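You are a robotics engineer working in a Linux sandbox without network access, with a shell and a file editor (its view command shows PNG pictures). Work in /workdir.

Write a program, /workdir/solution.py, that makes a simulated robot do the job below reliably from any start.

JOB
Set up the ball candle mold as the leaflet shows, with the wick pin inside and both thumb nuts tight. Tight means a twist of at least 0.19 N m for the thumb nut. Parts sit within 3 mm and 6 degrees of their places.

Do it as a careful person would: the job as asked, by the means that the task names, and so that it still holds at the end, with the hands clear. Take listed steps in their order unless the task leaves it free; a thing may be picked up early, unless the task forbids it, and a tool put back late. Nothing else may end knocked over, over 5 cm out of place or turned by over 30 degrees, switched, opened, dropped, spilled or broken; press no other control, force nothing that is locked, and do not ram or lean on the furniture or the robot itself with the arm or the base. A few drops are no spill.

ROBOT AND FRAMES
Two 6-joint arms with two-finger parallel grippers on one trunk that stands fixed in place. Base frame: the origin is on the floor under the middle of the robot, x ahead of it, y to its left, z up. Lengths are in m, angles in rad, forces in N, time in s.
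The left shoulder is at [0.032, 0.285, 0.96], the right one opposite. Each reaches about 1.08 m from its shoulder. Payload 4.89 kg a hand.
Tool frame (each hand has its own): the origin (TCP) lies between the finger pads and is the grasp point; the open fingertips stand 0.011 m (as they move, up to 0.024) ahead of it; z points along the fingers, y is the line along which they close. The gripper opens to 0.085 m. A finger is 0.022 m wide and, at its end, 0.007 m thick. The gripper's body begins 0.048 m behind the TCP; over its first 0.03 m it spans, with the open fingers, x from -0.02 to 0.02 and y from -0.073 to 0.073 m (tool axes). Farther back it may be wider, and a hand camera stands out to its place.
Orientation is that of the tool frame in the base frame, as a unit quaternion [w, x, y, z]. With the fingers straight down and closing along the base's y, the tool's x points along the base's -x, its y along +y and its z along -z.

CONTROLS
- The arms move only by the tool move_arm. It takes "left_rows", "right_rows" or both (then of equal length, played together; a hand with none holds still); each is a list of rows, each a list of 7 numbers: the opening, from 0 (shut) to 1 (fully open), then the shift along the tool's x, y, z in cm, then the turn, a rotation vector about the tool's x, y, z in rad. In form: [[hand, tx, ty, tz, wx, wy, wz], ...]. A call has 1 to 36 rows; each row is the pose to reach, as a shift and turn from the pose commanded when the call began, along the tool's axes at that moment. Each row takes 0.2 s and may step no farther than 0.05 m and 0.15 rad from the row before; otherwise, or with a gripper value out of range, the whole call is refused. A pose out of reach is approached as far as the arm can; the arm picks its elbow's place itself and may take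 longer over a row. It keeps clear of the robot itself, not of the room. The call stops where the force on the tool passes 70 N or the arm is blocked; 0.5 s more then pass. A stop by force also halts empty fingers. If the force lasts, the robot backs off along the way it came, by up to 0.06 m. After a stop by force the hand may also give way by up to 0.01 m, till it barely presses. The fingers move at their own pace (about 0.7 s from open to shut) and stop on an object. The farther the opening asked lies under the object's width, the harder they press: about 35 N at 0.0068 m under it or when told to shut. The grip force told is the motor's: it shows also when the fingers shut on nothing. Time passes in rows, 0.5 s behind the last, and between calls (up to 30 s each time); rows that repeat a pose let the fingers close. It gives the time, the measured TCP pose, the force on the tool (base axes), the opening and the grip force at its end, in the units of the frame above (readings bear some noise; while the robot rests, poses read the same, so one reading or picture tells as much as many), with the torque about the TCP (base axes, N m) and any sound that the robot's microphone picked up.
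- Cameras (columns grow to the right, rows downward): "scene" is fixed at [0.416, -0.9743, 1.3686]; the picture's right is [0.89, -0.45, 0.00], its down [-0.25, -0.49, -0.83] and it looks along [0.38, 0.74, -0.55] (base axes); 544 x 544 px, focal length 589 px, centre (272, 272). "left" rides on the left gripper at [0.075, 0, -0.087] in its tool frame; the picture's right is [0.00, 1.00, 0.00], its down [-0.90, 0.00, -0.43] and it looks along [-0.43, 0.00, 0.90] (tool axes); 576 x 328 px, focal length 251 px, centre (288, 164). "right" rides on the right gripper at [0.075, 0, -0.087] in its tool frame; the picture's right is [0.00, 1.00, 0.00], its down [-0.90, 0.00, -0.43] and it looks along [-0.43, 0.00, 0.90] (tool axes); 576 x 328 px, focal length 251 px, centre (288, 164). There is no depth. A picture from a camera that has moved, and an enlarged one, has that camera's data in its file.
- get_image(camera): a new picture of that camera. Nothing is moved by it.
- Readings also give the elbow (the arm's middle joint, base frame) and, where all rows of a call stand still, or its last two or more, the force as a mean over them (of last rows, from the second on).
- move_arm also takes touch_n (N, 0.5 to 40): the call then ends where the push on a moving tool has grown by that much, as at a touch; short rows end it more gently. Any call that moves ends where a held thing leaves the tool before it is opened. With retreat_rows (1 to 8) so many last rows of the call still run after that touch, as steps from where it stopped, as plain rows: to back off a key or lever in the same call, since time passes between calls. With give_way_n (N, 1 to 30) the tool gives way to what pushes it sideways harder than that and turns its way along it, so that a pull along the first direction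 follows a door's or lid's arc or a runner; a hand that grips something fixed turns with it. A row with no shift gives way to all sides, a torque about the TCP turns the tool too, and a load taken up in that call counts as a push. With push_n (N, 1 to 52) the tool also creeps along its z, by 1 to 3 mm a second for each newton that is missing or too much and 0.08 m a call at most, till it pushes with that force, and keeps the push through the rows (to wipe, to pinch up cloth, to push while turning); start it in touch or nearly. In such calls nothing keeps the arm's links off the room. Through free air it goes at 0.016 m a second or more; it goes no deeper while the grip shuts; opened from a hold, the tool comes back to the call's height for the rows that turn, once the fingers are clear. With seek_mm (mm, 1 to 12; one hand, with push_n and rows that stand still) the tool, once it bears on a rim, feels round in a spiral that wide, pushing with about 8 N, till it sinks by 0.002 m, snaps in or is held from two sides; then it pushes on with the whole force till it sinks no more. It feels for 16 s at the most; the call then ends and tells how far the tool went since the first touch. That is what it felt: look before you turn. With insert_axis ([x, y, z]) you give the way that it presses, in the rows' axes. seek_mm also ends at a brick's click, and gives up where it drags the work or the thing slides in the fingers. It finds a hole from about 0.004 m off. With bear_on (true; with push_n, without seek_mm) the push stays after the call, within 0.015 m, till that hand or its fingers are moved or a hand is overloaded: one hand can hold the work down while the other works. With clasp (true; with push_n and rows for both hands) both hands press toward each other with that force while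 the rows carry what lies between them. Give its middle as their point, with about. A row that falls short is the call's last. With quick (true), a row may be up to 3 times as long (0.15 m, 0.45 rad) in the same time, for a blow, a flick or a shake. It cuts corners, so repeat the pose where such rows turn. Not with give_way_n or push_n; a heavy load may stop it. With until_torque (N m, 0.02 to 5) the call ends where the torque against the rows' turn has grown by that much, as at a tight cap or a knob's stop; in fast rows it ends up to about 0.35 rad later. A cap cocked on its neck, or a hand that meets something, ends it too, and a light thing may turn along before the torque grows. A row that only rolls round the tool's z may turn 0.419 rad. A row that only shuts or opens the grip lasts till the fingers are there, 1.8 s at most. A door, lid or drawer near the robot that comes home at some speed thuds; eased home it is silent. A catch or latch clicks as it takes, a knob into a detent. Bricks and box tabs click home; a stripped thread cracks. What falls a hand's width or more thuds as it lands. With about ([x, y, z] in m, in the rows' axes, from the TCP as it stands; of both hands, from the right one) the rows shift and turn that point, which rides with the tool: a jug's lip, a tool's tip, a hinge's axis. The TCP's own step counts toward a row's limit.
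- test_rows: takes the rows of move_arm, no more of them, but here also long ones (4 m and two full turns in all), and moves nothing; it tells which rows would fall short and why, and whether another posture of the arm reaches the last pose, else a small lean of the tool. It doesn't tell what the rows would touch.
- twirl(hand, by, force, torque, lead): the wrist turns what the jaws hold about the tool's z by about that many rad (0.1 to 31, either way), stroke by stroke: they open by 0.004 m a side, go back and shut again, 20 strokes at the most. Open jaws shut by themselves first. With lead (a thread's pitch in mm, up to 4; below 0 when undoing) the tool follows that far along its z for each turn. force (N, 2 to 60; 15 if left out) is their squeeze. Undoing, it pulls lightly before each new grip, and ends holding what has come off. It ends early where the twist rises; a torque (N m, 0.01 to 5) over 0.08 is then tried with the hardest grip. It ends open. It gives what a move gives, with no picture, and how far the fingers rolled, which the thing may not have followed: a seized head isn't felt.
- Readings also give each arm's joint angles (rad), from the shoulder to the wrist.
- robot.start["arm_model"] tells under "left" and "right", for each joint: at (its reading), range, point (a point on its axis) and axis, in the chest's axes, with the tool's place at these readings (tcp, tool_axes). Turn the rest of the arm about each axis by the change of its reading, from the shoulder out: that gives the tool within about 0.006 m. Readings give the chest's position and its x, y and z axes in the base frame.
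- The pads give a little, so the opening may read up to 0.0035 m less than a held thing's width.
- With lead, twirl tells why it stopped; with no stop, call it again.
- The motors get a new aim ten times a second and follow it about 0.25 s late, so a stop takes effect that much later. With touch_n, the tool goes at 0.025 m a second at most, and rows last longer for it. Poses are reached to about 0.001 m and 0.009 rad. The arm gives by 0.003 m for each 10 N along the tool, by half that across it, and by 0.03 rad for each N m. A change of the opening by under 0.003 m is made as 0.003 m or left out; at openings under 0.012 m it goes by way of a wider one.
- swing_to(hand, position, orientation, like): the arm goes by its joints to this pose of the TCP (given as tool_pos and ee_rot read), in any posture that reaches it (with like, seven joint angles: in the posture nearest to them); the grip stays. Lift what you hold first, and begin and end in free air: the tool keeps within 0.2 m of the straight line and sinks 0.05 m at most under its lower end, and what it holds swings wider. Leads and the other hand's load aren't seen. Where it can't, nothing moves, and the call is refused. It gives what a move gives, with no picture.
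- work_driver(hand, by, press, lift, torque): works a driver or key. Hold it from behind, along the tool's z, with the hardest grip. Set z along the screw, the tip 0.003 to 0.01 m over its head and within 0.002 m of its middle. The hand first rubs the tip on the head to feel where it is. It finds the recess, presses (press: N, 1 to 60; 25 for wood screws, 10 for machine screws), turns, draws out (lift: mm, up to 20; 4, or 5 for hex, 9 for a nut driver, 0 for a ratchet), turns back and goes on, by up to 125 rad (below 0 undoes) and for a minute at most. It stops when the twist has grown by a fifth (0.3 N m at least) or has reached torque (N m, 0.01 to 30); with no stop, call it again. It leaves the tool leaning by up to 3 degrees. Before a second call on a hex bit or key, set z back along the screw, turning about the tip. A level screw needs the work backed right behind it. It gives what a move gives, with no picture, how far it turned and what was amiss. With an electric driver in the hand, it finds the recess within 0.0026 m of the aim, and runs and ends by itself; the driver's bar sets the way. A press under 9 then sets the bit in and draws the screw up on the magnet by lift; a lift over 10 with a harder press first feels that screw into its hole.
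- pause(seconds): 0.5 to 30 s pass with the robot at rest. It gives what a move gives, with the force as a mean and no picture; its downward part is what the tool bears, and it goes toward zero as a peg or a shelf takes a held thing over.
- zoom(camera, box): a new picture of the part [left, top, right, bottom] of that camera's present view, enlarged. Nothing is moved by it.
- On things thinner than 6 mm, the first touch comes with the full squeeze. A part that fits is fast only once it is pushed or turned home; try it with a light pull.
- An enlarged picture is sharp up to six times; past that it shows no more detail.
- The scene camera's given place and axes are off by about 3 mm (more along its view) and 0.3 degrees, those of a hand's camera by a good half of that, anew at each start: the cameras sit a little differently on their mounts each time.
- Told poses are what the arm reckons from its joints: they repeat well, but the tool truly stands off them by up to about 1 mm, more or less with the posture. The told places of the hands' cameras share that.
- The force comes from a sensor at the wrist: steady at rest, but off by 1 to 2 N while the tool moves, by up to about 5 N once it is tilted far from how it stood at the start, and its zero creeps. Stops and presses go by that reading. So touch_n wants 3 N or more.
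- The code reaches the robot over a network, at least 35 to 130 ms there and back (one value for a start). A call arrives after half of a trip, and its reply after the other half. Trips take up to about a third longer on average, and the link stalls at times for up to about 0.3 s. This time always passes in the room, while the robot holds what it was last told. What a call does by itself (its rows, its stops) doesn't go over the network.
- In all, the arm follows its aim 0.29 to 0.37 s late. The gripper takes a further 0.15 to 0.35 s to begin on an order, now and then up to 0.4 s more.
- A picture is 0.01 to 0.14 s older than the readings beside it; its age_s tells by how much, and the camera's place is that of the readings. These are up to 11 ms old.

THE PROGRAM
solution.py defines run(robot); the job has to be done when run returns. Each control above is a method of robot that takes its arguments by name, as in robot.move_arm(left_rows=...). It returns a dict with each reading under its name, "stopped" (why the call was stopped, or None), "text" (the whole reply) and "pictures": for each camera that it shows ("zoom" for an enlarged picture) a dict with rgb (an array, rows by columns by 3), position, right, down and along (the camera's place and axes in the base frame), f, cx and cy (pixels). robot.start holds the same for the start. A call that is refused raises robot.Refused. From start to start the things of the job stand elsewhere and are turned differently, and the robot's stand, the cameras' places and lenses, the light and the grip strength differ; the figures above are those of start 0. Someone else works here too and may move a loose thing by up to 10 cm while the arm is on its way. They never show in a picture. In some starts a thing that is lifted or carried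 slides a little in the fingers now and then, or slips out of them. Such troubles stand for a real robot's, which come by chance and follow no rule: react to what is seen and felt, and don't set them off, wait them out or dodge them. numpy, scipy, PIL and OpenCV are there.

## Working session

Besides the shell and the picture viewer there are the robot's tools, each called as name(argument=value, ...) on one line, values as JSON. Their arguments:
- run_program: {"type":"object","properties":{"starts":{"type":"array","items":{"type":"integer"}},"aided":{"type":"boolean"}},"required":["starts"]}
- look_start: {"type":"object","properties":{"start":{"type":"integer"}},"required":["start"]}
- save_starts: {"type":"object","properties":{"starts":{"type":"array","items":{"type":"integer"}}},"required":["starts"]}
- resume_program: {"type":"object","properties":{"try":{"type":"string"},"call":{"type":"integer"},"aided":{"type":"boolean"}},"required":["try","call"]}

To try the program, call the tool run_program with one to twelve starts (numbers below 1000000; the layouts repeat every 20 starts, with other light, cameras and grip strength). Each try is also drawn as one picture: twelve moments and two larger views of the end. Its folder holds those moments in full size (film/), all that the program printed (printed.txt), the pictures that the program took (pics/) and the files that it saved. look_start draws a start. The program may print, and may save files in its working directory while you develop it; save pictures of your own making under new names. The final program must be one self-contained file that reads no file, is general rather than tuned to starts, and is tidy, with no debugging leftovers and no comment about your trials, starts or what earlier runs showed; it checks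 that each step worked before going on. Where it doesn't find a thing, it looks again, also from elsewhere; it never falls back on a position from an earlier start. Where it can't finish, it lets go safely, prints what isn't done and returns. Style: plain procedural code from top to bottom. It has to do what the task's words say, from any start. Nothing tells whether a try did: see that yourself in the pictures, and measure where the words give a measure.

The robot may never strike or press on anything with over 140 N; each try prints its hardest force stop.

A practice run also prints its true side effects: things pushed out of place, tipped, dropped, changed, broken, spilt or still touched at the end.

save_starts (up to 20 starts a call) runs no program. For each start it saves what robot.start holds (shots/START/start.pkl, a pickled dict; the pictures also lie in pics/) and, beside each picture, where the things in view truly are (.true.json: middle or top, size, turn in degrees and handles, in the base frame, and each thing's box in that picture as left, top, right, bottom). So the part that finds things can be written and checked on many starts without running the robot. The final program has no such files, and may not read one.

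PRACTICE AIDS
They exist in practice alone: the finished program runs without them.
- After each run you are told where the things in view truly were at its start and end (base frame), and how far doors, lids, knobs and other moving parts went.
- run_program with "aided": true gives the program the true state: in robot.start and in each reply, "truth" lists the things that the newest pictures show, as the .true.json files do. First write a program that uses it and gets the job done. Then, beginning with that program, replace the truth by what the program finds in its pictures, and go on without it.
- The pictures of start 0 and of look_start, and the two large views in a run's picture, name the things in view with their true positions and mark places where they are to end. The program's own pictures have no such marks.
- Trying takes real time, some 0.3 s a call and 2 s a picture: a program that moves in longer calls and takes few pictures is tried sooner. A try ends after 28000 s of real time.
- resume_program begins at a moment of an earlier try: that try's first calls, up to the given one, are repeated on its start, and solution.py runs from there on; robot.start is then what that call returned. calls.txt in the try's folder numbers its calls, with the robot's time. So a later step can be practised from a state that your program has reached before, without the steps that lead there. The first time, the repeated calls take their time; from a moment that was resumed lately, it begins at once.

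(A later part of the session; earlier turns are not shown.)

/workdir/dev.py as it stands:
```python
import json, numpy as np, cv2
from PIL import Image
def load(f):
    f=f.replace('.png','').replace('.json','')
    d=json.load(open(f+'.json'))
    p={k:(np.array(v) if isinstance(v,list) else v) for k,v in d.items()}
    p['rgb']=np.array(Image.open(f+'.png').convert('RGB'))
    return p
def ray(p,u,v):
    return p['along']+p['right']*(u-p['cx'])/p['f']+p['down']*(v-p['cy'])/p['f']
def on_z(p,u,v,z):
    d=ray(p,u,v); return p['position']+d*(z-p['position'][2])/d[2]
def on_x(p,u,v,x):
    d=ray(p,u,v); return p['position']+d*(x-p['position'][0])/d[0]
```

```bash
cd /workdir && cat base.py exp2.py; cat dv.py lg.py t11.py; ls; ls runs | head -80
```

```text
import numpy as np
import cv2
from scipy.spatial.transform import Rotation as Rot

DOWN = np.diag([-1.0, 1.0, -1.0])
S = {}

def note(r):
    for h in ("left", "right"):
        q = r.get(h + "_ee_rot")
        if q is not None:
            S[h] = (np.array(r[h + "_tool_pos"], float), Rot.from_quat([q[1], q[2], q[3], q[0]]).as_matrix())
    S["last"] = r
    return r

def orient(yaw=0.0, pitch=0.0):
    return Rot.from_euler("z", yaw).as_matrix() @ Rot.from_euler("y", -pitch).as_matrix() @ DOWN

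def go(robot, h, p, R=None, g=1.0, step=0.04, **kw):
    p0, R0 = S[h]
    R = R0 if R is None else R
    d = R0.T @ (np.array(p) - p0)
    w = Rot.from_matrix(R0.T @ R).as_rotvec()
    n = max(1, int(np.ceil(max(np.linalg.norm(d) / step, np.linalg.norm(w) / 0.13))))
    rows = [[g, *(100 * d * k / n), *(w * k / n)] for k in range(1, n + 1)]
    return note(robot.move_arm(**{h + "_rows": [[float(v) for v in r] for r in rows]}, **kw))

def project(pic, p):
    d = np.asarray(p, float) - pic["position"]
    z = d @ pic["along"]
    return np.stack([pic["cx"] + pic["f"] * (d @ pic["right"]) / z, pic["cy"] + pic["f"] * (d @ pic["down"]) / z], -1)

def campose(h):
    p, R = S[h]
    return dict(position=p + R @ [0.075, 0, -0.087], right=R @ [0, 1, 0], down=R @ [-0.902, 0, -0.431], along=R @ [-0.431, 0, 0.902], f=S["f" + h], cx=288, cy=164)

def zoom_at(robot, h, p, k):
    u, v = project(campose(h), p)
    w, hh = 288 / k, 164 / k
    u = min(max(u, w), 576 - w); v = min(max(v, hh), 328 - hh)
    return robot.zoom(camera=h, box=[float(u - w), float(v - hh), float(u + w), float(v + hh)])["pictures"]["zoom"]

def show(tag, h):
    r = S["last"]; p, R = S[h]
    print(tag, "t", r["t"], "p", np.round(p, 4), "F", r[h + "_contact_force"], "M", r[h + "_moment"], "w", r[h + "_opening"], "gf", r[h + "_gripper_force"], "stop", r["stopped"], "q", r[h+"_joint angles"])

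def hold(robot, h, g, n=1):
    return note(robot.move_arm(**{h + "_rows": [[g, 0, 0, 0, 0, 0, 0]] * n}))

def tip(w):
    return 0.024 - (0.05685 - np.sqrt(0.05715 ** 2 - (w / 2 - 0.0058) ** 2))

def rel(robot, h, d, g, step=0.04, **kw):
    d = S[h][1].T @ np.array(d, float)
    n = max(1, int(np.ceil(np.linalg.norm(d) / step)))
    return note(robot.move_arm(**{h + "_rows": [[float(g), *map(float, 100 * d * k / n), 0, 0, 0] for k in range(1, n + 1)]}, **kw))

RNG = np.random.default_rng(1)
def settle(robot, h, p, R, g, tol=0.0004):
    go(robot, h, p, R, g)
    for k in range(12):
        e = p - S[h][0]
        w = Rot.from_matrix(R @ S[h][1].T).as_rotvec()
        if np.linalg.norm(e[:2]) < tol + 0.00003 * k and abs(e[2]) < 0.001 and np.linalg.norm(w) < 0.009:
            break
        Rk = Rot.from_rotvec(0.5 * w + np.append(RNG.uniform(-0.003, 0.003, 2), 0)).as_matrix() @ S[h][1]
        go(robot, h, S[h][0] + 0.7 * e, Rk, g)
    print("settled", k, np.round(e * 1000, 1), np.round(w * 1000))

def truth(robot, name, cam="scene"):
    r = robot.get_image(camera=cam)
    for t in r["truth"]:
        if t["name"] in name: print("  T", t["name"], t["centre"], t["yaw"], t["tilt"], t["foot_top_z"])

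def snap(robot, h):
    return robot.get_image(camera=h)["pictures"][h]
import numpy as np
import cv2
from scipy.spatial.transform import Rotation as Rot

DOWN = np.diag([-1.0, 1.0, -1.0])
S = {}

def note(r):
    for h in ("left", "right"):
        q = r.get(h + "_ee_rot")
        if q is not None:
            S[h] = (np.array(r[h + "_tool_pos"], float), Rot.from_quat([q[1], q[2], q[3], q[0]]).as_matrix())
    S["last"] = r
    return r

def orient(yaw=0.0, pitch=0.0):
    return Rot.from_euler("z", yaw).as_matrix() @ Rot.from_euler("y", -pitch).as_matrix() @ DOWN

def go(robot, h, p, R=None, g=1.0, step=0.04, **kw):
    p0, R0 = S[h]
    R = R0 if R is None else R
    d = R0.T @ (np.array(p) - p0)
    w = Rot.from_matrix(R0.T @ R).as_rotvec()
    n = max(1, int(np.ceil(max(np.linalg.norm(d) / step, np.linalg.norm(w) / 0.13))))
    rows = [[g, *(100 * d * k / n), *(w * k / n)] for k in range(1, n + 1)]
    return note(robot.move_arm(**{h + "_rows": [[float(v) for v in r] for r in rows]}, **kw))

def project(pic, p):
    d = np.asarray(p, float) - pic["position"]
    z = d @ pic["along"]
    return np.stack([pic["cx"] + pic["f"] * (d @ pic["right"]) / z, pic["cy"] + pic["f"] * (d @ pic["down"]) / z], -1)

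def campose(h):
    p, R = S[h]
    return dict(position=p + R @ [0.075, 0, -0.087], right=R @ [0, 1, 0], down=R @ [-0.902, 0, -0.431], along=R @ [-0.431, 0, 0.902], f=S["f" + h], cx=288, cy=164)

def zoom_at(robot, h, p, k):
    u, v = project(campose(h), p)
    w, hh = 288 / k, 164 / k
    u = min(max(u, w), 576 - w); v = min(max(v, hh), 328 - hh)
    return robot.zoom(camera=h, box=[float(u - w), float(v - hh), float(u + w), float(v + hh)])["pictures"]["zoom"]

def show(tag, h):
    r = S["last"]; p, R = S[h]
    print(tag, "t", r["t"], "p", np.round(p, 4), "F", r[h + "_contact_force"], "M", r[h + "_moment"], "w", r[h + "_opening"], "gf", r[h + "_gripper_force"], "stop", r["stopped"], "q", r[h+"_joint angles"])

def hold(robot, h, g, n=1):
    return note(robot.move_arm(**{h + "_rows": [[g, 0, 0, 0, 0, 0, 0]] * n}))

def tip(w):
    return 0.024 - (0.05685 - np.sqrt(0.05715 ** 2 - (w / 2 - 0.0058) ** 2))

def rel(robot, h, d, g, step=0.04, **kw):
    d = S[h][1].T @ np.array(d, float)
    n = max(1, int(np.ceil(np.linalg.norm(d) / step)))
    return note(robot.move_arm(**{h + "_rows": [[float(g), *map(float, 100 * d * k / n), 0, 0, 0] for k in range(1, n + 1)]}, **kw))

RNG = np.random.default_rng(1)
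def settle(robot, h, p, R, g, tol=0.0004):
    go(robot, h, p, R, g)
    for k in range(12):
        e = p - S[h][0]
        w = Rot.from_matrix(R @ S[h][1].T).as_rotvec()
        if np.linalg.norm(e[:2]) < tol + 0.00003 * k and abs(e[2]) < 0.001 and np.linalg.norm(w) < 0.009:
            break
        Rk = Rot.from_rotvec(0.5 * w + np.append(RNG.uniform(-0.003, 0.003, 2), 0)).as_matrix() @ S[h][1]
        go(robot, h, S[h][0] + 0.7 * e, Rk, g)
    print("settled", k, np.round(e * 1000, 1), np.round(w * 1000))

def truth(robot, name, cam="scene"):
    r = robot.get_image(camera=cam)
    for t in r["truth"]:
        if t["name"] in name: print("  T", t["name"], t["centre"], t["yaw"], t["tilt"], t["foot_top_z"])

def snap(robot, h):
    return robot.get_image(camera=h)["pictures"][h]

import pickle
_f=open("out.txt","w")
def print(*a): _f.write(" ".join(str(x) for x in a).replace("np.float64","").replace("array","")+"\n"); _f.flush()
TR={}
class Spy:
    def __init__(s,robot): s.r=robot; s.start=robot.start; s.n=0; s.log=[]; s.tag=""; s.see(robot.start,"start")
    def see(s,r,name):
        tr=r.get("truth") or []
        for nm in set(t["name"] for t in tr):
            L=[t for t in tr if t["name"]==nm]
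            if nm=="thumb nut" and len(L)<2 and nm in TR:
                o=max(TR[nm],key=lambda t:np.linalg.norm(np.subtract(t["centre"],L[0]["centre"])) if 1 else 0); L=L+[o]
            TR[nm]=L
        s.log.append(dict(n=s.n,name=name,tag=s.tag,truth=tr,r={k:v for k,v in r.items() if k not in("truth","text","arm_model","pictures")},pics=r.get("pictures") if name!="start" else None))
    def __getattr__(s,name):
        def f(**kw):
            r=getattr(s.r,name)(**kw); s.n+=1; s.see(r,name)
            for l in r["text"].split("\n"):
                if "sound" in l or "left the" in l or "leaves" in l or "slip" in l: print("   !!",s.n,l[:150])
            return r
        return f
def T(name,k=0):
    if k is None: t=min(TR[name],key=lambda t:np.linalg.norm(np.subtract(t["centre"],S["right"][0])))
    else: t=sorted(TR[name],key=lambda t:(t["centre"][2]>0.79,t["tilt"]>10,t["centre"][0]))[k]
    return np.array([*t["centre"][:2],t["foot_top_z"][0]]), np.radians(t["yaw"]), t["tilt"]
def show(tag,h):
    r=S["last"]; print(tag,r["t"],np.round(S[h][0],4),r[h+"_contact_force"],r[h+"_opening"],r[h+"_gripper_force"],(r["stopped"] or "")[:70])
def settle(robot, h, p, R, g, tol=0.0005):
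    go(robot, h, p, R, g)
    for k in range(6):
        e = p - S[h][0]
        w = Rot.from_matrix(R @ S[h][1].T).as_rotvec()
        if np.linalg.norm(e[:2]) < tol + 0.00005 * k and abs(e[2]) < 0.001 and np.linalg.norm(w) < 0.009:
            return
        Rk = Rot.from_rotvec(0.5 * w + np.append(RNG.uniform(-0.003, 0.003, 2), 0)).as_matrix() @ S[h][1]
        go(robot, h, S[h][0] + 0.7 * e, Rk, g)
    if np.linalg.norm(e)>0.002: print("unsettled",e)
def pic(robot,h,tag,p=None,k=1):
    robot.tag=tag
    if k==1: robot.get_image(camera=h)
    else: zoom_at(robot,h,p,k)
    robot.tag=""
def ax(a): return a%np.pi
def stand_view(robot,h,tag):
    c,a,_=T("mold stand")
    yaw=-0.35 if h=="left" else 0.35
    p=c+[-0.045*np.cos(yaw),-0.045*np.sin(yaw),0.165]
    go(robot,h,p,orient(yaw,0.1),1.0)
    pic(robot,h,tag,c+[0,0,0.03],1.7)
def do(robot,h,name,yawf,pitch,off,ztip,w,wo,lift,dz,target,pre,zoomk,hz):
    for attempt in range(3):
        for look in range(3):
            c,a,tilt=T(name)
            if tilt>10: print(name,"tipped",c,tilt); return False
            R=orient(yawf(a),pitch)
            p=c+R@np.zeros(3)+[off*np.cos(a),off*np.sin(a),ztip]-R[:,2]*tip(w)
            go(robot,h,np.array([*S[h][0][:2],max(S[h][0][2],0.9)]),None,wo/0.085)
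            go(robot,h,[*p[:2],0.9],R,wo/0.085)
            go(robot,h,p+[0,0,0.06],R,wo/0.085)
            pic(robot,h,"hover "+name,c+[0,0,hz],zoomk)
            if np.linalg.norm(T(name)[0]-c)<0.002: break
            print("MOVED",name,c,T(name))
        settle(robot,h,p+[0,0,0.03],R,wo/0.085)
        rel(robot,h,[0,0,-0.03],wo/0.085,step=0.005,touch_n=6)
        if np.linalg.norm(T(name)[0]-c)>0.002: print("MOVED late",name,c,T(name)); continue
        hold(robot,h,0); show("grip "+name,h)
        G=S[h]
        rel(robot,h,[0,0,lift],0,step=0.02); show(" lifted",h)
        p1,a1=target(a)
        Z=Rot.from_euler("z",a1-a).as_matrix()
        p=p1+Z@(G[0]-c); R=Z@G[1]
        go(robot,h,[*p[:2],G[0][2]+lift],R,0,step=0.02); show(" carried",h)
        pic(robot,h,"carry "+name)
        c2,a2,tl=T(name,None)
        Z2=S[h][1]@G[1].T
        print("   inhand err",np.round((c2-(S[h][0]+Z2@(c-G[0])))*1000,1),round(np.degrees((a2-a1+np.pi)%(2*np.pi)-np.pi)),tl)
        if S["last"][h+"_opening"]<w*0.5:
            print("LOST",name,TR[name]); pic(robot,h,"lost "+name); continue
        p1b,_=target(a)
        if np.linalg.norm(p1b-p1)>0.002: print("STAND MOVED",p1,p1b)
        p=p+p1b-p1
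        settle(robot,h,p+[0,0,pre],R,0)
        pic(robot,h,"pre "+name,p1+[0,0,pre+hz],zoomk*0.8 if zoomk>2 else 1)
        c2,a2,tl=T(name,None)
        e=c2-(p1b+[0,0,pre])
        print("   pre err",np.round(e*1000,1),round(np.degrees((a2-a1+np.pi)%(2*np.pi)-np.pi)),tl)
        if 0.0012<np.linalg.norm(e[:2])<0.02: settle(robot,h,S[h][0]-[*e[:2],0],R,0)
        rel(robot,h,[0,0,-pre-dz],0,step=0.0015,touch_n=4); show(" placed %.1f"%((S[h][0]-p)[2]*1000),h)
        if name=="thumb nut":
            note(robot.move_arm(right_rows=[[0,0,0,0,0,0,0.2*k] for k in range(1,12)],push_n=4))
            rel(robot,h,[0,0,0.003],0,step=0.001,touch_n=5); note(robot.pause(seconds=0.5)); show(" pull",h)
        hold(robot,h,wo/0.085); rel(robot,h,[0,0,0.905-S[h][0][2]],wo/0.085)
        print("   final",T(name,None),T("mold stand"))
        return True
def run(robot):
    robot=Spy(robot)
    try: job(robot)
    finally: pickle.dump(robot.log,open("log.pkl","wb"))
def job(robot):
    note(robot.start)
    for h in ("left","right"): S["f"+h]=robot.start["pictures"][h]["f"]
    rad=np.radians
    PL,PR=[0.62,0.25,1.0],[0.62,-0.25,1.0]
    go(robot,"left",PL,orient()); go(robot,"right",[0.79,-0.13,0.94],orient())
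    pic(robot,"right","survey")
    h="right"
    stand_view(robot,h,"stand0")
    c,a,_=T("mold stand"); a=ax(a); u=np.array([np.cos(a),np.sin(a),0])
    post=c+0.055*u; radial=post[:2]-[0.06,-0.42]
    if np.linalg.norm(radial)>0.903:
        d=(np.linalg.norm(radial)-0.90)/0.87
        R=orient(0.4,0.35); p=post+[0,0,0.028]-R[:,2]*tip(0.016)
        go(robot,h,p+[0,0,0.07],R,0.45); go(robot,h,p,R,0.45,step=0.01,touch_n=8); hold(robot,h,0); show("post",h)
        rel(robot,h,[-d,0,0],0,step=0.004,touch_n=20); hold(robot,h,0.45); rel(robot,h,[0,0,0.08],0.45)
        print("pulled",d,c,np.degrees(a),T("mold stand")[0],np.degrees(ax(T("mold stand")[1])))
    go(robot,"right",PR,orient())
    h="left"
    go(robot,h,[0.79,0.13,0.94],orient()); pic(robot,h,"survey")
    stand_view(robot,h,"stand0")
    def mid(z,turn=True):
        def f(a):
            c,s,_=T("mold stand")
            return np.array([*c[:2],z]), (a+((s-a+np.pi/2)%np.pi-np.pi/2) if turn else a)
        return f
    if not do(robot,h,"lower mold half",lambda a:ax(a)-rad(135),0.26,0,0.023,0.078,0.085,0.07,0.003,mid(0.754),0.024,1.3,0.03): return
    go(robot,h,[0.78,0.2,0.95],orient(),1.0); go(robot,h,PL,orient())
    h="right"
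    go(robot,h,[0.78,-0.13,0.94],orient(),1.0); stand_view(robot,h,"stand1")
    if not do(robot,h,"wick pin",lambda a:0.15,0.26,0,0.055,0.003,0.025,0.065,0.003,mid(0.757,False),0.012,1.5,0.04): return
    stand_view(robot,h,"stand2")
    def gas(a):
        c,s,_=T("mold stand"); return np.array([*c[:2],0.788]),ax(s)
    if not do(robot,h,"red gasket",lambda a:a,0.1,-0.054,-0.0025,0.02,0.035,0.12,-0.003,gas,0.02,1.2,0.0): return
    go(robot,h,[0.76,-0.15,0.95],orient(),1.0); go(robot,h,PR,orient())
    h="left"
    go(robot,h,[0.78,0.13,0.94],orient(),1.0); stand_view(robot,h,"stand3")
    if not do(robot,h,"domed mold half",lambda a:-0.35+0.5*(ax(a)-ax(T("mold stand")[1])),0.26,0,0.032,0.024,0.04,0.135,0.003,mid(0.791),0.017,1.5,0.01): return
    go(robot,h,[0.78,0.2,0.95],orient(),1.0); go(robot,h,PL,orient())
    h="right"
    go(robot,h,[0.78,-0.13,0.94],orient(),1.0)
    for side in (-1,1):
        stand_view(robot,h,"stand4")
        def stud(a):
            c,s,_=T("mold stand"); s=ax(s); return np.array([c[0]+side*0.055*np.cos(s),c[1]+side*0.055*np.sin(s),0.802]),a
        if not do(robot,h,"thumb nut",lambda a:0.0,0.0,0,0.0155,0.025,0.04,0.125 if side>0 else 0.07,0.004,stud,0.005,3.5,0.015): return
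    stand_view(robot,h,"stand5")
    if not do(robot,h,"yellow pouring cup",lambda a:0.2,0.26,0,0.021,0.047,0.062,0.128,0.003,mid(0.825,False),0.014,2.5,0.025): return
    stand_view(robot,h,"stand6")
import numpy as np, cv2, pickle, time, glob
from lg import entries, sheet, RUNS
import dev
for f in ('a_head','b_shapes','c_vision'): exec(open(f'/workdir/src/{f}.py').read())
SH=make_shapes()
NAMES={'mold stand':'stand','lower mold half':'lower half','wick pin':'wick pin','red gasket':'gasket','domed mold half':'dome','thumb nut':'first nut','yellow pouring cup':'cup'}
def tool_from_pic(p):
    y=np.array(p['right'],float); al=np.array(p['along'],float); dn=np.array(p['down'],float)
    x=-0.902*dn-0.431*al; x=unit(x); z=np.cross(x,y)
    T=np.eye(4); T[:3,:3]=np.c_[x,y,z]; T[:3,3]=p['position']-T[:3,:3]@[0.075,0,-0.087]; return T
def tpose(t):
    return pose([*t['centre'][:2],t['foot_top_z'][0]],[0,0,np.radians(t['yaw'])])
def cam_of(p):
    c=np.eye(4); c[:3]=np.column_stack([p[k] for k in ('right','down','along','position')]); return c
def load_run(run,offs=None):
    L=pickle.load(open(f'/workdir/runs/{run}/log.pkl','rb')); out=[]; st={}
    for e in L:
        r=e['r']
        for h in ('left','right'):
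            if h+'_ee_rot' in r:
                q=r[h+'_ee_rot']; T=pose(r[h+'_tool_pos']); T[:3,:3]=Rotation.from_quat([*q[1:],q[0]]).as_matrix(); st[h]=(T,r[h+'_opening'])
        if e['pics']:
            for k,p in e['pics'].items():
                if k=='scene': continue
                h=min(st,key=lambda h:np.linalg.norm(to_base(st[h][0],np.array([0.075,0,-0.087]))-p['position']))
                v=make_view(p,cam_of(p)@(np.eye(4) if offs is None else offs[h]),list(st.values())); v.tool=st[h][0]
                v.hand=h; v.tag=e['tag']; v.n=e['n']; v.truth=[(NAMES[t['name']],tpose(t),t['tilt'],t) for t in e['truth'] if t['name'] in NAMES]
                out.append(v)
    return out
def draw(v,items,k=1,others=()):
    im=cv2.resize(np.uint8(v.rgb),None,fx=k,fy=k,interpolation=cv2.INTER_CUBIC)
    for m,P in items:
        pts,_=outline(m,P,v.camera[:3,3]); s=visible(v,pts,list(items)+list(others))
        for u in project(v,pts[s]):
            x,y=(u+0.5)*k-0.5; cv2.circle(im,(int(x*16),int(y*16)),12,(0,255,0),-1,cv2.LINE_AA,4)
    return im
def fview(f,width=0.085):
    p=dev.load(f); return make_view(p,cam_of(p),[(tool_from_pic(p),width)])
import pickle, glob, numpy as np
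from PIL import Image, ImageDraw
def entries(run):
    L=pickle.load(open(f'/workdir/runs/{run}/log.pkl','rb'))
    out=[]
    for e in L:
        if e['pics']:
            for k,p in e['pics'].items():
                out.append((e,k,p))
    return out
def sheet(items,out,cols=3,scale=1.0,rot=True):
    ims=[]
    for rgb,lab in items:
        im=Image.fromarray(np.ascontiguousarray(rgb))
        if rot: im=im.rotate(180)
        if scale!=1: im=im.resize((int(im.width*scale),int(im.height*scale)),Image.LANCZOS)
        ImageDraw.Draw(im).text((3,3),lab,fill=(0,255,0)); ims.append(im)
    w=max(i.width for i in ims);h=max(i.height for i in ims)
    W=Image.new('RGB',(w*cols,h*((len(ims)+cols-1)//cols)))
    for k,i in enumerate(ims): W.paste(i,(w*(k%cols),h*(k//cols)))
    W.save(out)
RUNS=sorted([p.split('/')[-2] for p in glob.glob('/workdir/runs/*/log.pkl')])
from dv import *
np.set_printoptions(precision=1,suppress=True,linewidth=170)
for run in [r for r in RUNS if r.startswith('011')][:3]:
    V=load_run(run); H={t:[v for v in V if v.tag==t] for t in ('homeL','homeR')}
    truth=V[0].truth+V[3].truth; known=[]
    for name in ['stand','board','lower half','dome','gasket','cup','first nut','first nut','wick pin']:
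        t0=time.time(); res=[]
        for t,reg in (('homeL',(-0.05,0.25)),('homeR',(-0.33,-0.03))): res+=search(H[t],SH[name],reg,[0],known)
        res.sort(key=lambda r:-r[0]); s,P=res[0]; known.append((SH[name],P))
        e=min([(P-Q)[:3,3]*1e3 for n,Q,_,_ in truth if n==name] or [P[:3,3]*1e3],key=np.linalg.norm)
        print(run,name,'%.2f'%s,'next %.2f'%max([a for a,Q in res if np.linalg.norm((Q-P)[:3,3])>0.01]+[0]),e,'%.1fs'%(time.time()-t0))
D.pkl
base.py
dev.py
dv.py
exp1.py
exp2.py
exp3.py
lg.py
mont.py
off.pkl
pics
reach.py
runs
shots
show.py
solution.py
src
start0
t1.py
t10.py
t11.py
t2.py
t3.py
t4.py
t5.py
t6.py
t7.py
t8.py
t9.py
002_start0
003_start0
004_start0
005_start0
006_start0
007_start0
008_start0
009_start1
009_start11
010_start10
010_start12
010_start13
010_start14
010_start2
010_start3
010_start4
010_start5
010_start6
010_start7
010_start8
010_start9
011_start15
011_start16
011_start17
011_start18
011_start19
011_start20
012_start0
```

View /workdir/start0/pics/000_scene.png

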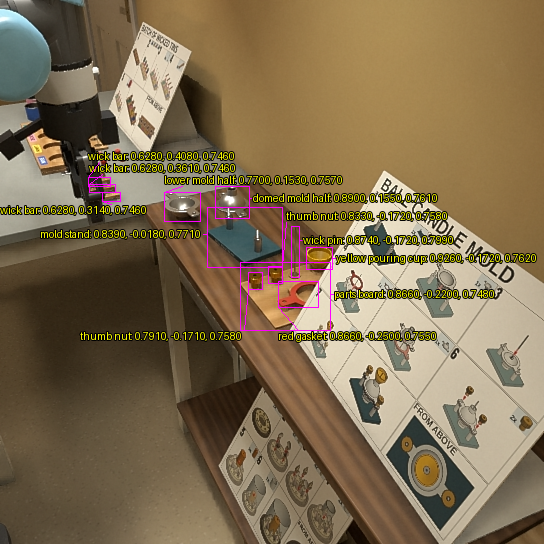

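```bash
cd /workdir && cat reach.py exp3.py; ls runs/010_start2 runs/010_start2/film runs/011_start15; cat runs/010_start2/out.txt | head -60
```

```text
import json, numpy as np
def rmax(z): return np.hypot(np.sqrt(0.8172**2-(z+0.242-0.96)**2)+0.1,0.1333)
print([ (z,round(rmax(z),3)) for z in (0.76,0.8,0.82,0.86,0.9,0.95)])
L=np.array([0.06,0.42]);R=np.array([0.06,-0.42])
for s in range(20):
    T={}
    for c in ['scene','left','right']:
        for t in json.load(open(f'shots/{s}/pics/000_{c}.true.json'))['things']: T[t['name']]=t
    st=T['mold stand'];c=np.array(st['centre'][:2]);a=np.radians(st['yaw']);u=np.array([np.cos(a),np.sin(a)])*0.054
    n=lambda v:round(float(np.linalg.norm(v)),3)
    print(s,st['yaw'],'centre L,R',n(c-L),n(c-R),'Rstud R',n(c+u-R),'Lstud L,R',n(c-u-L),n(c-u-R),'dome',n(T['domed mold half']['centre'][:2]-L),'cup',n(T['yellow pouring cup']['centre'][:2]-R))
import numpy as np
import cv2
from scipy.spatial.transform import Rotation as Rot

DOWN = np.diag([-1.0, 1.0, -1.0])
S = {}

def note(r):
    for h in ("left", "right"):
        q = r.get(h + "_ee_rot")
        if q is not None:
            S[h] = (np.array(r[h + "_tool_pos"], float), Rot.from_quat([q[1], q[2], q[3], q[0]]).as_matrix())
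    S["last"] = r
    return r

def orient(yaw=0.0, pitch=0.0):
    return Rot.from_euler("z", yaw).as_matrix() @ Rot.from_euler("y", -pitch).as_matrix() @ DOWN

def go(robot, h, p, R=None, g=1.0, step=0.04, **kw):
    p0, R0 = S[h]
    R = R0 if R is None else R
    d = R0.T @ (np.array(p) - p0)
    w = Rot.from_matrix(R0.T @ R).as_rotvec()
    n = max(1, int(np.ceil(max(np.linalg.norm(d) / step, np.linalg.norm(w) / 0.13))))
    rows = [[g, *(100 * d * k / n), *(w * k / n)] for k in range(1, n + 1)]
    return note(robot.move_arm(**{h + "_rows": [[float(v) for v in r] for r in rows]}, **kw))

def project(pic, p):
    d = np.asarray(p, float) - pic["position"]
    z = d @ pic["along"]
    return np.stack([pic["cx"] + pic["f"] * (d @ pic["right"]) / z, pic["cy"] + pic["f"] * (d @ pic["down"]) / z], -1)

def campose(h):
    p, R = S[h]
    return dict(position=p + R @ [0.075, 0, -0.087], right=R @ [0, 1, 0], down=R @ [-0.902, 0, -0.431], along=R @ [-0.431, 0, 0.902], f=S["f" + h], cx=288, cy=164)

def zoom_at(robot, h, p, k):
    u, v = project(campose(h), p)
    w, hh = 288 / k, 164 / k
    u = min(max(u, w), 576 - w); v = min(max(v, hh), 328 - hh)
    return robot.zoom(camera=h, box=[float(u - w), float(v - hh), float(u + w), float(v + hh)])["pictures"]["zoom"]

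def show(tag, h):
    r = S["last"]; p, R = S[h]
    print(tag, "t", r["t"], "p", np.round(p, 4), "F", r[h + "_contact_force"], "M", r[h + "_moment"], "w", r[h + "_opening"], "gf", r[h + "_gripper_force"], "stop", r["stopped"], "q", r[h+"_joint angles"])

def hold(robot, h, g, n=1):
    return note(robot.move_arm(**{h + "_rows": [[g, 0, 0, 0, 0, 0, 0]] * n}))

def tip(w):
    return 0.024 - (0.05685 - np.sqrt(0.05715 ** 2 - (w / 2 - 0.0058) ** 2))

def rel(robot, h, d, g, step=0.04, **kw):
    d = S[h][1].T @ np.array(d, float)
    n = max(1, int(np.ceil(np.linalg.norm(d) / step)))
    return note(robot.move_arm(**{h + "_rows": [[float(g), *map(float, 100 * d * k / n), 0, 0, 0] for k in range(1, n + 1)]}, **kw))

RNG = np.random.default_rng(1)
def settle(robot, h, p, R, g, tol=0.0004):
    go(robot, h, p, R, g)
    for k in range(12):
        e = p - S[h][0]
        w = Rot.from_matrix(R @ S[h][1].T).as_rotvec()
        if np.linalg.norm(e[:2]) < tol + 0.00003 * k and abs(e[2]) < 0.001 and np.linalg.norm(w) < 0.009:
            break
        Rk = Rot.from_rotvec(0.5 * w + np.append(RNG.uniform(-0.003, 0.003, 2), 0)).as_matrix() @ S[h][1]
        go(robot, h, S[h][0] + 0.7 * e, Rk, g)
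    print("settled", k, np.round(e * 1000, 1), np.round(w * 1000))

def truth(robot, name, cam="scene"):
    r = robot.get_image(camera=cam)
    for t in r["truth"]:
        if t["name"] in name: print("  T", t["name"], t["centre"], t["yaw"], t["tilt"], t["foot_top_z"])

def snap(robot, h):
    return robot.get_image(camera=h)["pictures"][h]

import pickle
_f=open("out.txt","w")
def print(*a): _f.write(" ".join(str(x) for x in a).replace("np.float64","").replace("array","")+"\n"); _f.flush()
TR={}
class Spy:
    def __init__(s,robot): s.r=robot; s.start=robot.start; s.n=0; s.log=[]; s.tag=""; s.see(robot.start,"start")
    def see(s,r,name):
        tr=r.get("truth") or []
        for nm in set(t["name"] for t in tr):
            L=[t for t in tr if t["name"]==nm]
            if nm=="thumb nut" and len(L)<2 and nm in TR:
                o=max(TR[nm],key=lambda t:np.linalg.norm(np.subtract(t["centre"],L[0]["centre"])) if 1 else 0); L=L+[o]
            TR[nm]=L
        s.log.append(dict(n=s.n,name=name,tag=s.tag,truth=tr,r={k:v for k,v in r.items() if k not in("truth","text","arm_model","pictures")},pics=r.get("pictures") if name!="start" else None))
    def __getattr__(s,name):
        def f(**kw):
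            r=getattr(s.r,name)(**kw); s.n+=1; s.see(r,name)
            for l in r["text"].split("\n"):
                if "sound" in l or "left the" in l or "leaves" in l or "slip" in l: print("   !!",s.n,l[:150])
            return r
        return f
def T(name,k=0):
    if k is None: t=min(TR[name],key=lambda t:np.linalg.norm(np.subtract(t["centre"],S["right"][0])))
    else: t=sorted(TR[name],key=lambda t:(t["centre"][2]>0.79,t["tilt"]>10,t["centre"][0]))[k]
    return np.array([*t["centre"][:2],t["foot_top_z"][0]]), np.radians(t["yaw"]), t["tilt"]
def show(tag,h):
    r=S["last"]; print(tag,r["t"],np.round(S[h][0],4),r[h+"_contact_force"],r[h+"_opening"],r[h+"_gripper_force"],(r["stopped"] or "")[:70])
def settle(robot, h, p, R, g, tol=0.0005):
    go(robot, h, p, R, g)
    for k in range(6):
        e = p - S[h][0]
        w = Rot.from_matrix(R @ S[h][1].T).as_rotvec()
        if np.linalg.norm(e[:2]) < tol + 0.00005 * k and abs(e[2]) < 0.001 and np.linalg.norm(w) < 0.009:
            return
        Rk = Rot.from_rotvec(0.5 * w + np.append(RNG.uniform(-0.003, 0.003, 2), 0)).as_matrix() @ S[h][1]
        go(robot, h, S[h][0] + 0.7 * e, Rk, g)
    if np.linalg.norm(e)>0.002: print("unsettled",e)
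def pic(robot,h,tag,p=None,k=1):
    robot.tag=tag
    if k==1: robot.get_image(camera=h)
    else: zoom_at(robot,h,p,k)
    robot.tag=""

def run(robot):
    robot=Spy(robot)
    try: job(robot)
    finally: pickle.dump(robot.log,open("log.pkl","wb"))
def job(robot):
    note(robot.start)
    for h in ("left","right"): S["f"+h]=robot.start["pictures"][h]["f"]
    H={"left":([0.68,0.22,1.07],orient(-0.0,0.32)),"right":([0.68,-0.22,1.07],orient(0.0,0.32))}
    for h in H: go(robot,h,*H[h])
    for h in H:
        pic(robot,h,"home"); pic(robot,h,"homeL",[0.85,0.09,0.75],2.6); pic(robot,h,"homeR",[0.85,-0.16,0.75],2.6)
    for h,sg in (("left",1),("right",-1)):
        c=T("mold stand")[0]
        for yaw in (-0.9,0,0.9):
            go(robot,h,[0.80,-0.03,0.93],orient(yaw,0.0)); pic(robot,h,"cal",c+[0,0,0.02],1.7)
        L=[("lower mold half",0,0.034,1.7),("domed mold half",0,0.042,1.7)] if h=="left" else [("thumb nut",0,0.026,5),("yellow pouring cup",0,0.035,3.5),("red gasket",0,0.003,1.7),("wick pin",0,0.1,1.8)]
        L.append(("mold stand",0,0.06,1.6))
        for name,k,hh,z in L:
            c=T(name,k)[0]
            for yaw,pitch in ((-0.5-0.25*sg,0.25),(0.5-0.25*sg,0.45)):
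                R=orient(yaw,pitch); cam=c+[0,0,hh/2]-0.24*(R@[-0.3,0,0.954])
                go(robot,h,cam-R@[0.075,0,-0.087],R); pic(robot,h,"close "+name,c+[0,0,hh/2],z)
        go(robot,h,*H[h])
    go(robot,"right",[0.68,-0.12,1.0],orient(0,0))
    go(robot,"left",[0.62,0.25,1.05],orient(-1.4,1.0)); pic(robot,"left","otherhand")
    go(robot,"right",[0.68,-0.12,1.0],orient(1.57,0),0.3); pic(robot,"left","otherhand")
runs/010_start2:
calls.txt
film
film.png
log.pkl
out.txt
pics
printed.txt
solution.py

runs/010_start2/film:
00_0s.png
01_16s.png
02_33s.png
03_52s.png
04_70s.png
05_89s.png
06_101s.png
07_122s.png
08_146s.png
09_175s.png
10_207s.png
11_240s.png

runs/011_start15:
calls.txt
film
film.png
log.pkl
out.txt
pics
printed.txt
solution.py
post 12.1 [0.8514 0.0371 0.7905] [-0.2, 1.1, -1.1] 0.016 25.5 
pulled 0.024704497416660903 [ 0.852 -0.015  0.74 ] 83.0 [ 0.839 -0.016  0.74 ] 92.0
grip lower mold half 32.7 [0.7815 0.1594 0.7766] [0.8, 0.6, 0.6] 0.0776 25.3 
 lifted 34.2 [0.7811 0.1596 0.8461] [0.7, 0.3, -1.1] 0.0776 24.8 
 carried 37.0 [ 0.836  -0.0136  0.8463] [0.7, 0.4, -0.9] 0.0776 24.5 
   inhand err [-0.4  0.2  0.3] 0 0
   pre err [ 0.  1. -1.] 0 0
 placed 0.7 45.4 [ 0.8366 -0.0131  0.7913] [0.4, 0.2, 0.8] 0.0776 24.5 stopped in row 18 (left hand): the force on the tool changed by as muc
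   final (([ 0.839, -0.015,  0.754]), (-1.53588974175501), 0) (([ 0.839, -0.016,  0.74 ]), (-1.53588974175501), 0)
grip wick pin 66.0 [ 0.8787 -0.1579  0.8223] [0.2, -1.1, -0.4] 0.0032 19.6 
 lifted 67.6 [ 0.8783 -0.1578  0.888 ] [0.4, -0.7, -1.1] 0.0032 20.0 
 carried 69.9 [ 0.8331 -0.0165  0.8866] [0.1, -0.9, -0.8] 0.0032 19.8 
   inhand err [ 0.6 -0.2 -0.3] -1 0
   pre err [0. 0. 0.] -1 1
 placed 0.7 76.9 [ 0.8328 -0.0169  0.835 ] [0.0, -1.0, -0.1] 0.0032 20.0 stopped in row 10 (right hand): the force on the tool changed by as mu
   final (([ 0.84 , -0.016,  0.757]), (-1.5882496193148399), 0) (([ 0.839, -0.016,  0.74 ]), (-1.53588974175501), 0)
grip red gasket 90.7 [ 0.8201 -0.2351  0.7751] [0.5, -0.4, 0.4] 0.02 24.5 
 lifted 92.6 [ 0.8198 -0.2349  0.8949] [0.0, -0.3, -0.3] 0.02 24.6 
 carried 95.9 [ 0.8412 -0.0724  0.895 ] [0.1, -0.7, 0.4] 0.02 24.4 
   inhand err [-0.  -0.6 -0.2] 1 1
   pre err [ 1. -1.  0.] 1 0
 placed 3.7 101.4 [ 0.8403 -0.0722  0.8128] [0.2, -0.3, 0.6] 0.02 24.5 
   final (([ 0.839, -0.016,  0.788]), (1.6057029118347832), 0) (([ 0.839, -0.016,  0.74 ]), (-1.53588974175501), 0)
grip domed mold half 121.9 [0.9058 0.1622 0.7948] [0.0, 0.4, 0.3] 0.0229 24.4 
 lifted 124.1 [0.9056 0.1624 0.9289] [0.5, 0.6, -0.7] 0.0229 24.7 
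 carried 126.8 [ 0.8335 -0.0141  0.9301] [0.4, 0.8, -0.9] 0.0229 25.0 
   inhand err [-0.2  0.2  0.7] 0 0
   pre err [0. 0. 0.] 1 0
 placed -0.1 132.8 [ 0.8333 -0.0142  0.8457] [0.9, 0.5, 0.2] 0.0229 24.7 stopped in row 14 (left hand): the force on the tool changed by as muc
   final (([ 0.839, -0.016,  0.791]), (-1.5184364492350666), 0) (([ 0.839, -0.016,  0.74 ]), (-1.53588974175501), 0)
grip thumb nut 153.2 [ 0.8017 -0.1569  0.7845] [0.0, 0.3, 0.3] 0.0248 24.6 
 lifted 154.7 [ 0.8018 -0.1567  0.8542] [-0.1, 0.3, -0.2] 0.0248 24.8 
 carried 156.4 [ 0.8398 -0.0701  0.8541] [-0.3, 0.1, -0.6] 0.0248 24.6 
   inhand err [-0.1 -0.7 -0.6] 0 0
   pre err [ 0.1 -0.   0. ] 0 0
 placed -0.2 162.2 [ 0.8403 -0.0704  0.8413] [-0.4, 0.3, 0.1] 0.0248 24.4 stopped in row 6 (right hand): the force on the tool changed by as muc
 pull 167.6 [ 0.8401 -0.0704  0.8409] [-3.0, 0.2, -2.7] 0.0248 25.4 
   final (([ 0.841, -0.071,  0.801]), (2.530727415391778), 0) (([ 0.839, -0.016,  0.74 ]), (-1.53588974175501), 0)
MOVED late thumb nut [ 0.844 -0.157  0.745] (([ 0.84 , -0.183,  0.745]), (-1.5009831567151235), 0)
grip thumb nut 190.5 [ 0.84  -0.183  0.784] [-0.6, 0.5, 0.5] 0.0248 24.5 
 lifted 192.6 [ 0.8399 -0.1832  0.9092] [0.1, 0.1, -0.9] 0.0248 25.0 
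 carried 195.7 [0.8372 0.0392 0.9086] [-0.1, 0.2, -0.4] 0.0248 24.6 
   inhand err [ 0.8 -0.1  0.4] 0 0
   pre err [ 0.9 -1.   1. ] 0 0
 placed -0.7 199.9 [0.836  0.0397 0.8403] [0.1, 0.1, 0.5] 0.0248 24.8 stopped in row 6 (right hand): the force on the tool changed by as muc
 pull 205.5 [0.8355 0.0396 0.8401] [-4.1, -0.7, -2.2] 0.0248 24.9 
   final (([0.837, 0.039, 0.801]), (2.600540585471551), 0) (([ 0.839, -0.016,  0.74 ]), (-1.53588974175501), 0)
grip yellow pouring cup 225.5 [ 0.9255 -0.1781  0.7866] [0.2, -0.1, -0.8] 0.0475 24.4 
 lifted 227.7 [ 0.9256 -0.1784  0.9147] [0.0, -0.5, -1.4] 0.0475 24.7 
 carried 230.4 [ 0.8333 -0.017   0.9141] [0.2, 0.0, -0.8] 0.0475 24.6 
   inhand err [ 1.2 -1.1 -0.5] 0 0
   pre err [ 1. -1.  0.] 0 0
 placed 0.5 235.6 [ 0.833  -0.0161  0.8671] [0.2, -0.2, -0.5] 0.0475 24.9 stopped in row 12 (right hand): the force on the tool changed by as mu
   final (([ 0.839, -0.016,  0.825]), (-1.4660765716752369), 0) (([ 0.839, -0.016,  0.74 ]), (-1.53588974175501), 0)
```

View /workdir/runs/010_start2/film.png

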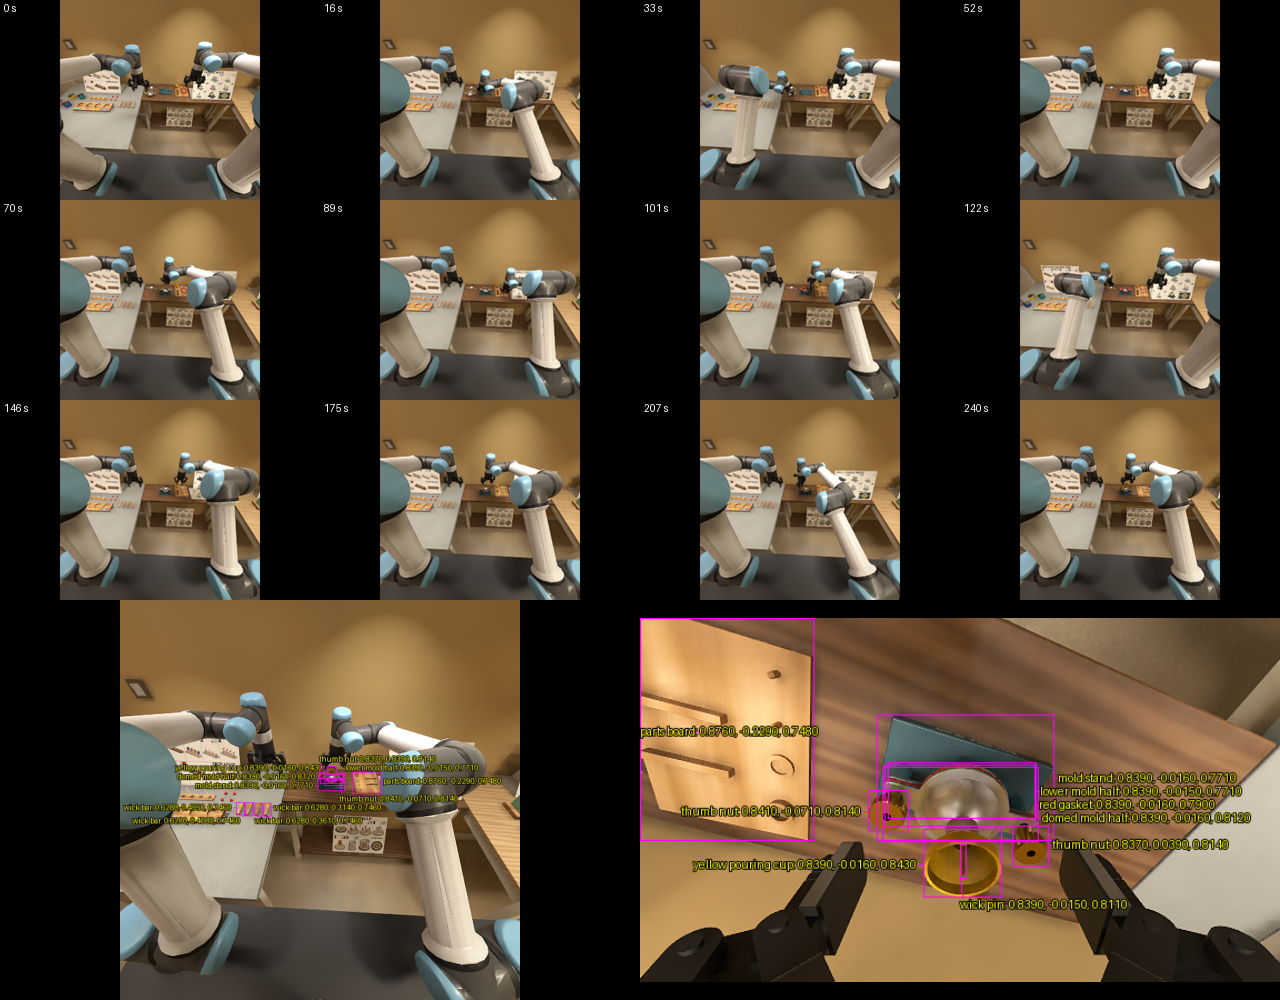

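```bash
cd /workdir && python reach.py; grep -h -E "LOST|MOVED|!!|tipped" runs/009_*/out.txt runs/010_*/out.txt | cut -c1-260; cat runs/010_start2/printed.txt
```

```text
[(0.76, np.float64(0.926)), (0.8, np.float64(0.923)), (0.82, np.float64(0.921)), (0.86, np.float64(0.915)), (0.9, np.float64(0.907)), (0.95, np.float64(0.894))]
0 -83.0 centre L,R 0.894 0.877 Rstud R 0.859 Lstud L,R 0.863 0.897 dome 0.871 cup 0.901
1 -77.0 centre L,R 0.876 0.849 Rstud R 0.837 Lstud L,R 0.839 0.865 dome 0.902 cup 0.898
2 -97.0 centre L,R 0.904 0.89 Rstud R 0.86 Lstud L,R 0.885 0.921 dome 0.89 cup 0.916
3 -92.0 centre L,R 0.888 0.845 Rstud R 0.821 Lstud L,R 0.863 0.872 dome 0.924 cup 0.85
4 -74.0 centre L,R 0.933 0.9 Rstud R 0.893 Lstud L,R 0.895 0.91 dome 0.872 cup 0.889
5 -89.0 centre L,R 0.888 0.86 Rstud R 0.838 Lstud L,R 0.861 0.885 dome 0.93 cup 0.886
6 -87.0 centre L,R 0.876 0.836 Rstud R 0.815 Lstud L,R 0.846 0.859 dome 0.894 cup 0.867
7 -118.0 centre L,R 0.945 0.917 Rstud R 0.874 Lstud L,R 0.946 0.96 dome 0.891 cup 0.889
8 -83.0 centre L,R 0.901 0.887 Rstud R 0.87 Lstud L,R 0.87 0.907 dome 0.892 cup 0.882
9 -88.0 centre L,R 0.896 0.881 Rstud R 0.859 Lstud L,R 0.87 0.905 dome 0.911 cup 0.874
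10 -96.0 centre L,R 0.947 0.918 Rstud R 0.891 Lstud L,R 0.928 0.947 dome 0.894 cup 0.88
11 -121.0 centre L,R 0.947 0.914 Rstud R 0.87 Lstud L,R 0.951 0.959 dome 0.906 cup 0.91
12 -89.0 centre L,R 0.872 0.854 Rstud R 0.831 Lstud L,R 0.846 0.88 dome 0.903 cup 0.868
13 -122.0 centre L,R 0.897 0.872 Rstud R 0.826 Lstud L,R 0.9 0.919 dome 0.884 cup 0.906
14 -90.0 centre L,R 0.892 0.853 Rstud R 0.83 Lstud L,R 0.866 0.878 dome 0.907 cup 0.895
15 -99.0 centre L,R 0.884 0.841 Rstud R 0.811 Lstud L,R 0.864 0.873 dome 0.89 cup 0.903
16 -69.0 centre L,R 0.933 0.905 Rstud R 0.903 Lstud L,R 0.892 0.911 dome 0.902 cup 0.891
17 -119.0 centre L,R 0.914 0.89 Rstud R 0.847 Lstud L,R 0.915 0.935 dome 0.877 cup 0.894
18 -75.0 centre L,R 0.887 0.852 Rstud R 0.843 Lstud L,R 0.849 0.865 dome 0.899 cup 0.897
19 -89.0 centre L,R 0.901 0.879 Rstud R 0.857 Lstud L,R 0.874 0.904 dome 0.917 cup 0.889
   !! 61 stopped in row 8 (right hand): the held thing left the tool; the commanded pose is now the measured one
LOST red gasket [{'name': 'red gasket', 'centre': [0.839, -0.171, 0.749], 'size': [0.13, 0.078, 0.003], 'yaw': 33.0, 'tilt': 2, 'foot_top_z': [0.744, 0.753]}]
LOST red gasket [{'name': 'red gasket', 'centre': [0.839, -0.171, 0.749], 'size': [0.13, 0.078, 0.003], 'yaw': 33.0, 'tilt': 2, 'foot_top_z': [0.744, 0.753]}]
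LOST red gasket [{'name': 'red gasket', 'centre': [0.839, -0.171, 0.749], 'size': [0.13, 0.078, 0.003], 'yaw': 33.0, 'tilt': 2, 'foot_top_z': [0.744, 0.753]}]
MOVED late thumb nut [ 0.844 -0.157  0.745] (([ 0.84 , -0.183,  0.745]), (-1.5009831567151235), 0)
   !! 67 stopped in row 6 (right hand): the held thing left the tool; the commanded pose is now the measured one
LOST red gasket [{'name': 'red gasket', 'centre': [0.849, -0.243, 0.755], 'size': [0.13, 0.078, 0.003], 'yaw': -1.0, 'tilt': 0, 'foot_top_z': [0.754, 0.757]}]
   !! 98 stopped in row 7 (left hand): the held thing left the tool; the commanded pose is now the measured one
LOST domed mold half [{'name': 'domed mold half', 'centre': [0.889, 0.152, 0.761], 'size': [0.13, 0.078, 0.042], 'yaw': -96.0, 'tilt': 0, 'foot_top_z': [0.74, 0.782]}]
   !! 46 stopped in row 2 (right hand): the held thing left the tool; the commanded pose is now the measured one
   !! 86 stopped in row 7 (left hand): the held thing left the tool; the commanded pose is now the measured one
LOST domed mold half [{'name': 'domed mold half', 'centre': [0.917, 0.149, 0.761], 'size': [0.13, 0.078, 0.042], 'yaw': -89.0, 'tilt': 0, 'foot_top_z': [0.74, 0.782]}]
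LOST thumb nut [{'name': 'thumb nut', 'centre': [0.794, -0.16, 0.758], 'size': [0.025, 0.024, 0.026], 'yaw': -90.0, 'tilt': 0, 'foot_top_z': [0.745, 0.771]}, {'name': 'thumb nut', 'centre': [0.808, -0.096, 0.814], 'size': [0.025, 0.024, 0.026], 'yaw': 143.0, '
LOST thumb nut [{'name': 'thumb nut', 'centre': [0.794, -0.159, 0.758], 'size': [0.025, 0.024, 0.026], 'yaw': -90.0, 'tilt': 0, 'foot_top_z': [0.745, 0.771]}, {'name': 'thumb nut', 'centre': [0.808, -0.096, 0.814], 'size': [0.025, 0.024, 0.026], 'yaw': 142.0, 
LOST thumb nut [{'name': 'thumb nut', 'centre': [0.794, -0.159, 0.758], 'size': [0.025, 0.024, 0.026], 'yaw': -90.0, 'tilt': 0, 'foot_top_z': [0.745, 0.771]}, {'name': 'thumb nut', 'centre': [0.808, -0.096, 0.814], 'size': [0.025, 0.024, 0.026], 'yaw': 142.0, 
MOVED lower mold half [0.777 0.163 0.74 ] (([0.817, 0.138, 0.739]), (-1.6580627893946132), 2)
MOVED lower mold half [0.817 0.138 0.739] (([0.833, 0.129, 0.74 ]), (-1.7627825445142729), 0)
   !! 143 stopped in row 7 (right hand): the held thing left the tool; the commanded pose is now the measured one
LOST thumb nut [{'name': 'thumb nut', 'centre': [0.82, -0.164, 0.758], 'size': [0.025, 0.024, 0.026], 'yaw': -107.0, 'tilt': 0, 'foot_top_z': [0.745, 0.771]}, {'name': 'thumb nut', 'centre': [0.848, -0.09, 0.814], 'size': [0.025, 0.024, 0.026], 'yaw': 145.0, '
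   !! 126 stopped in row 4 (right hand): the held thing left the tool; the commanded pose is now the measured one
LOST thumb nut [{'name': 'thumb nut', 'centre': [0.802, -0.109, 0.752], 'size': [0.025, 0.024, 0.026], 'yaw': -13.0, 'tilt': 90, 'foot_top_z': [0.735, 0.769]}, {'name': 'thumb nut', 'centre': [0.843, -0.071, 0.814], 'size': [0.025, 0.024, 0.026], 'yaw': 146.0,
thumb nut tipped [ 0.802 -0.109  0.735] 90grep: runs/009_*/out.txt: No such file or directory
```

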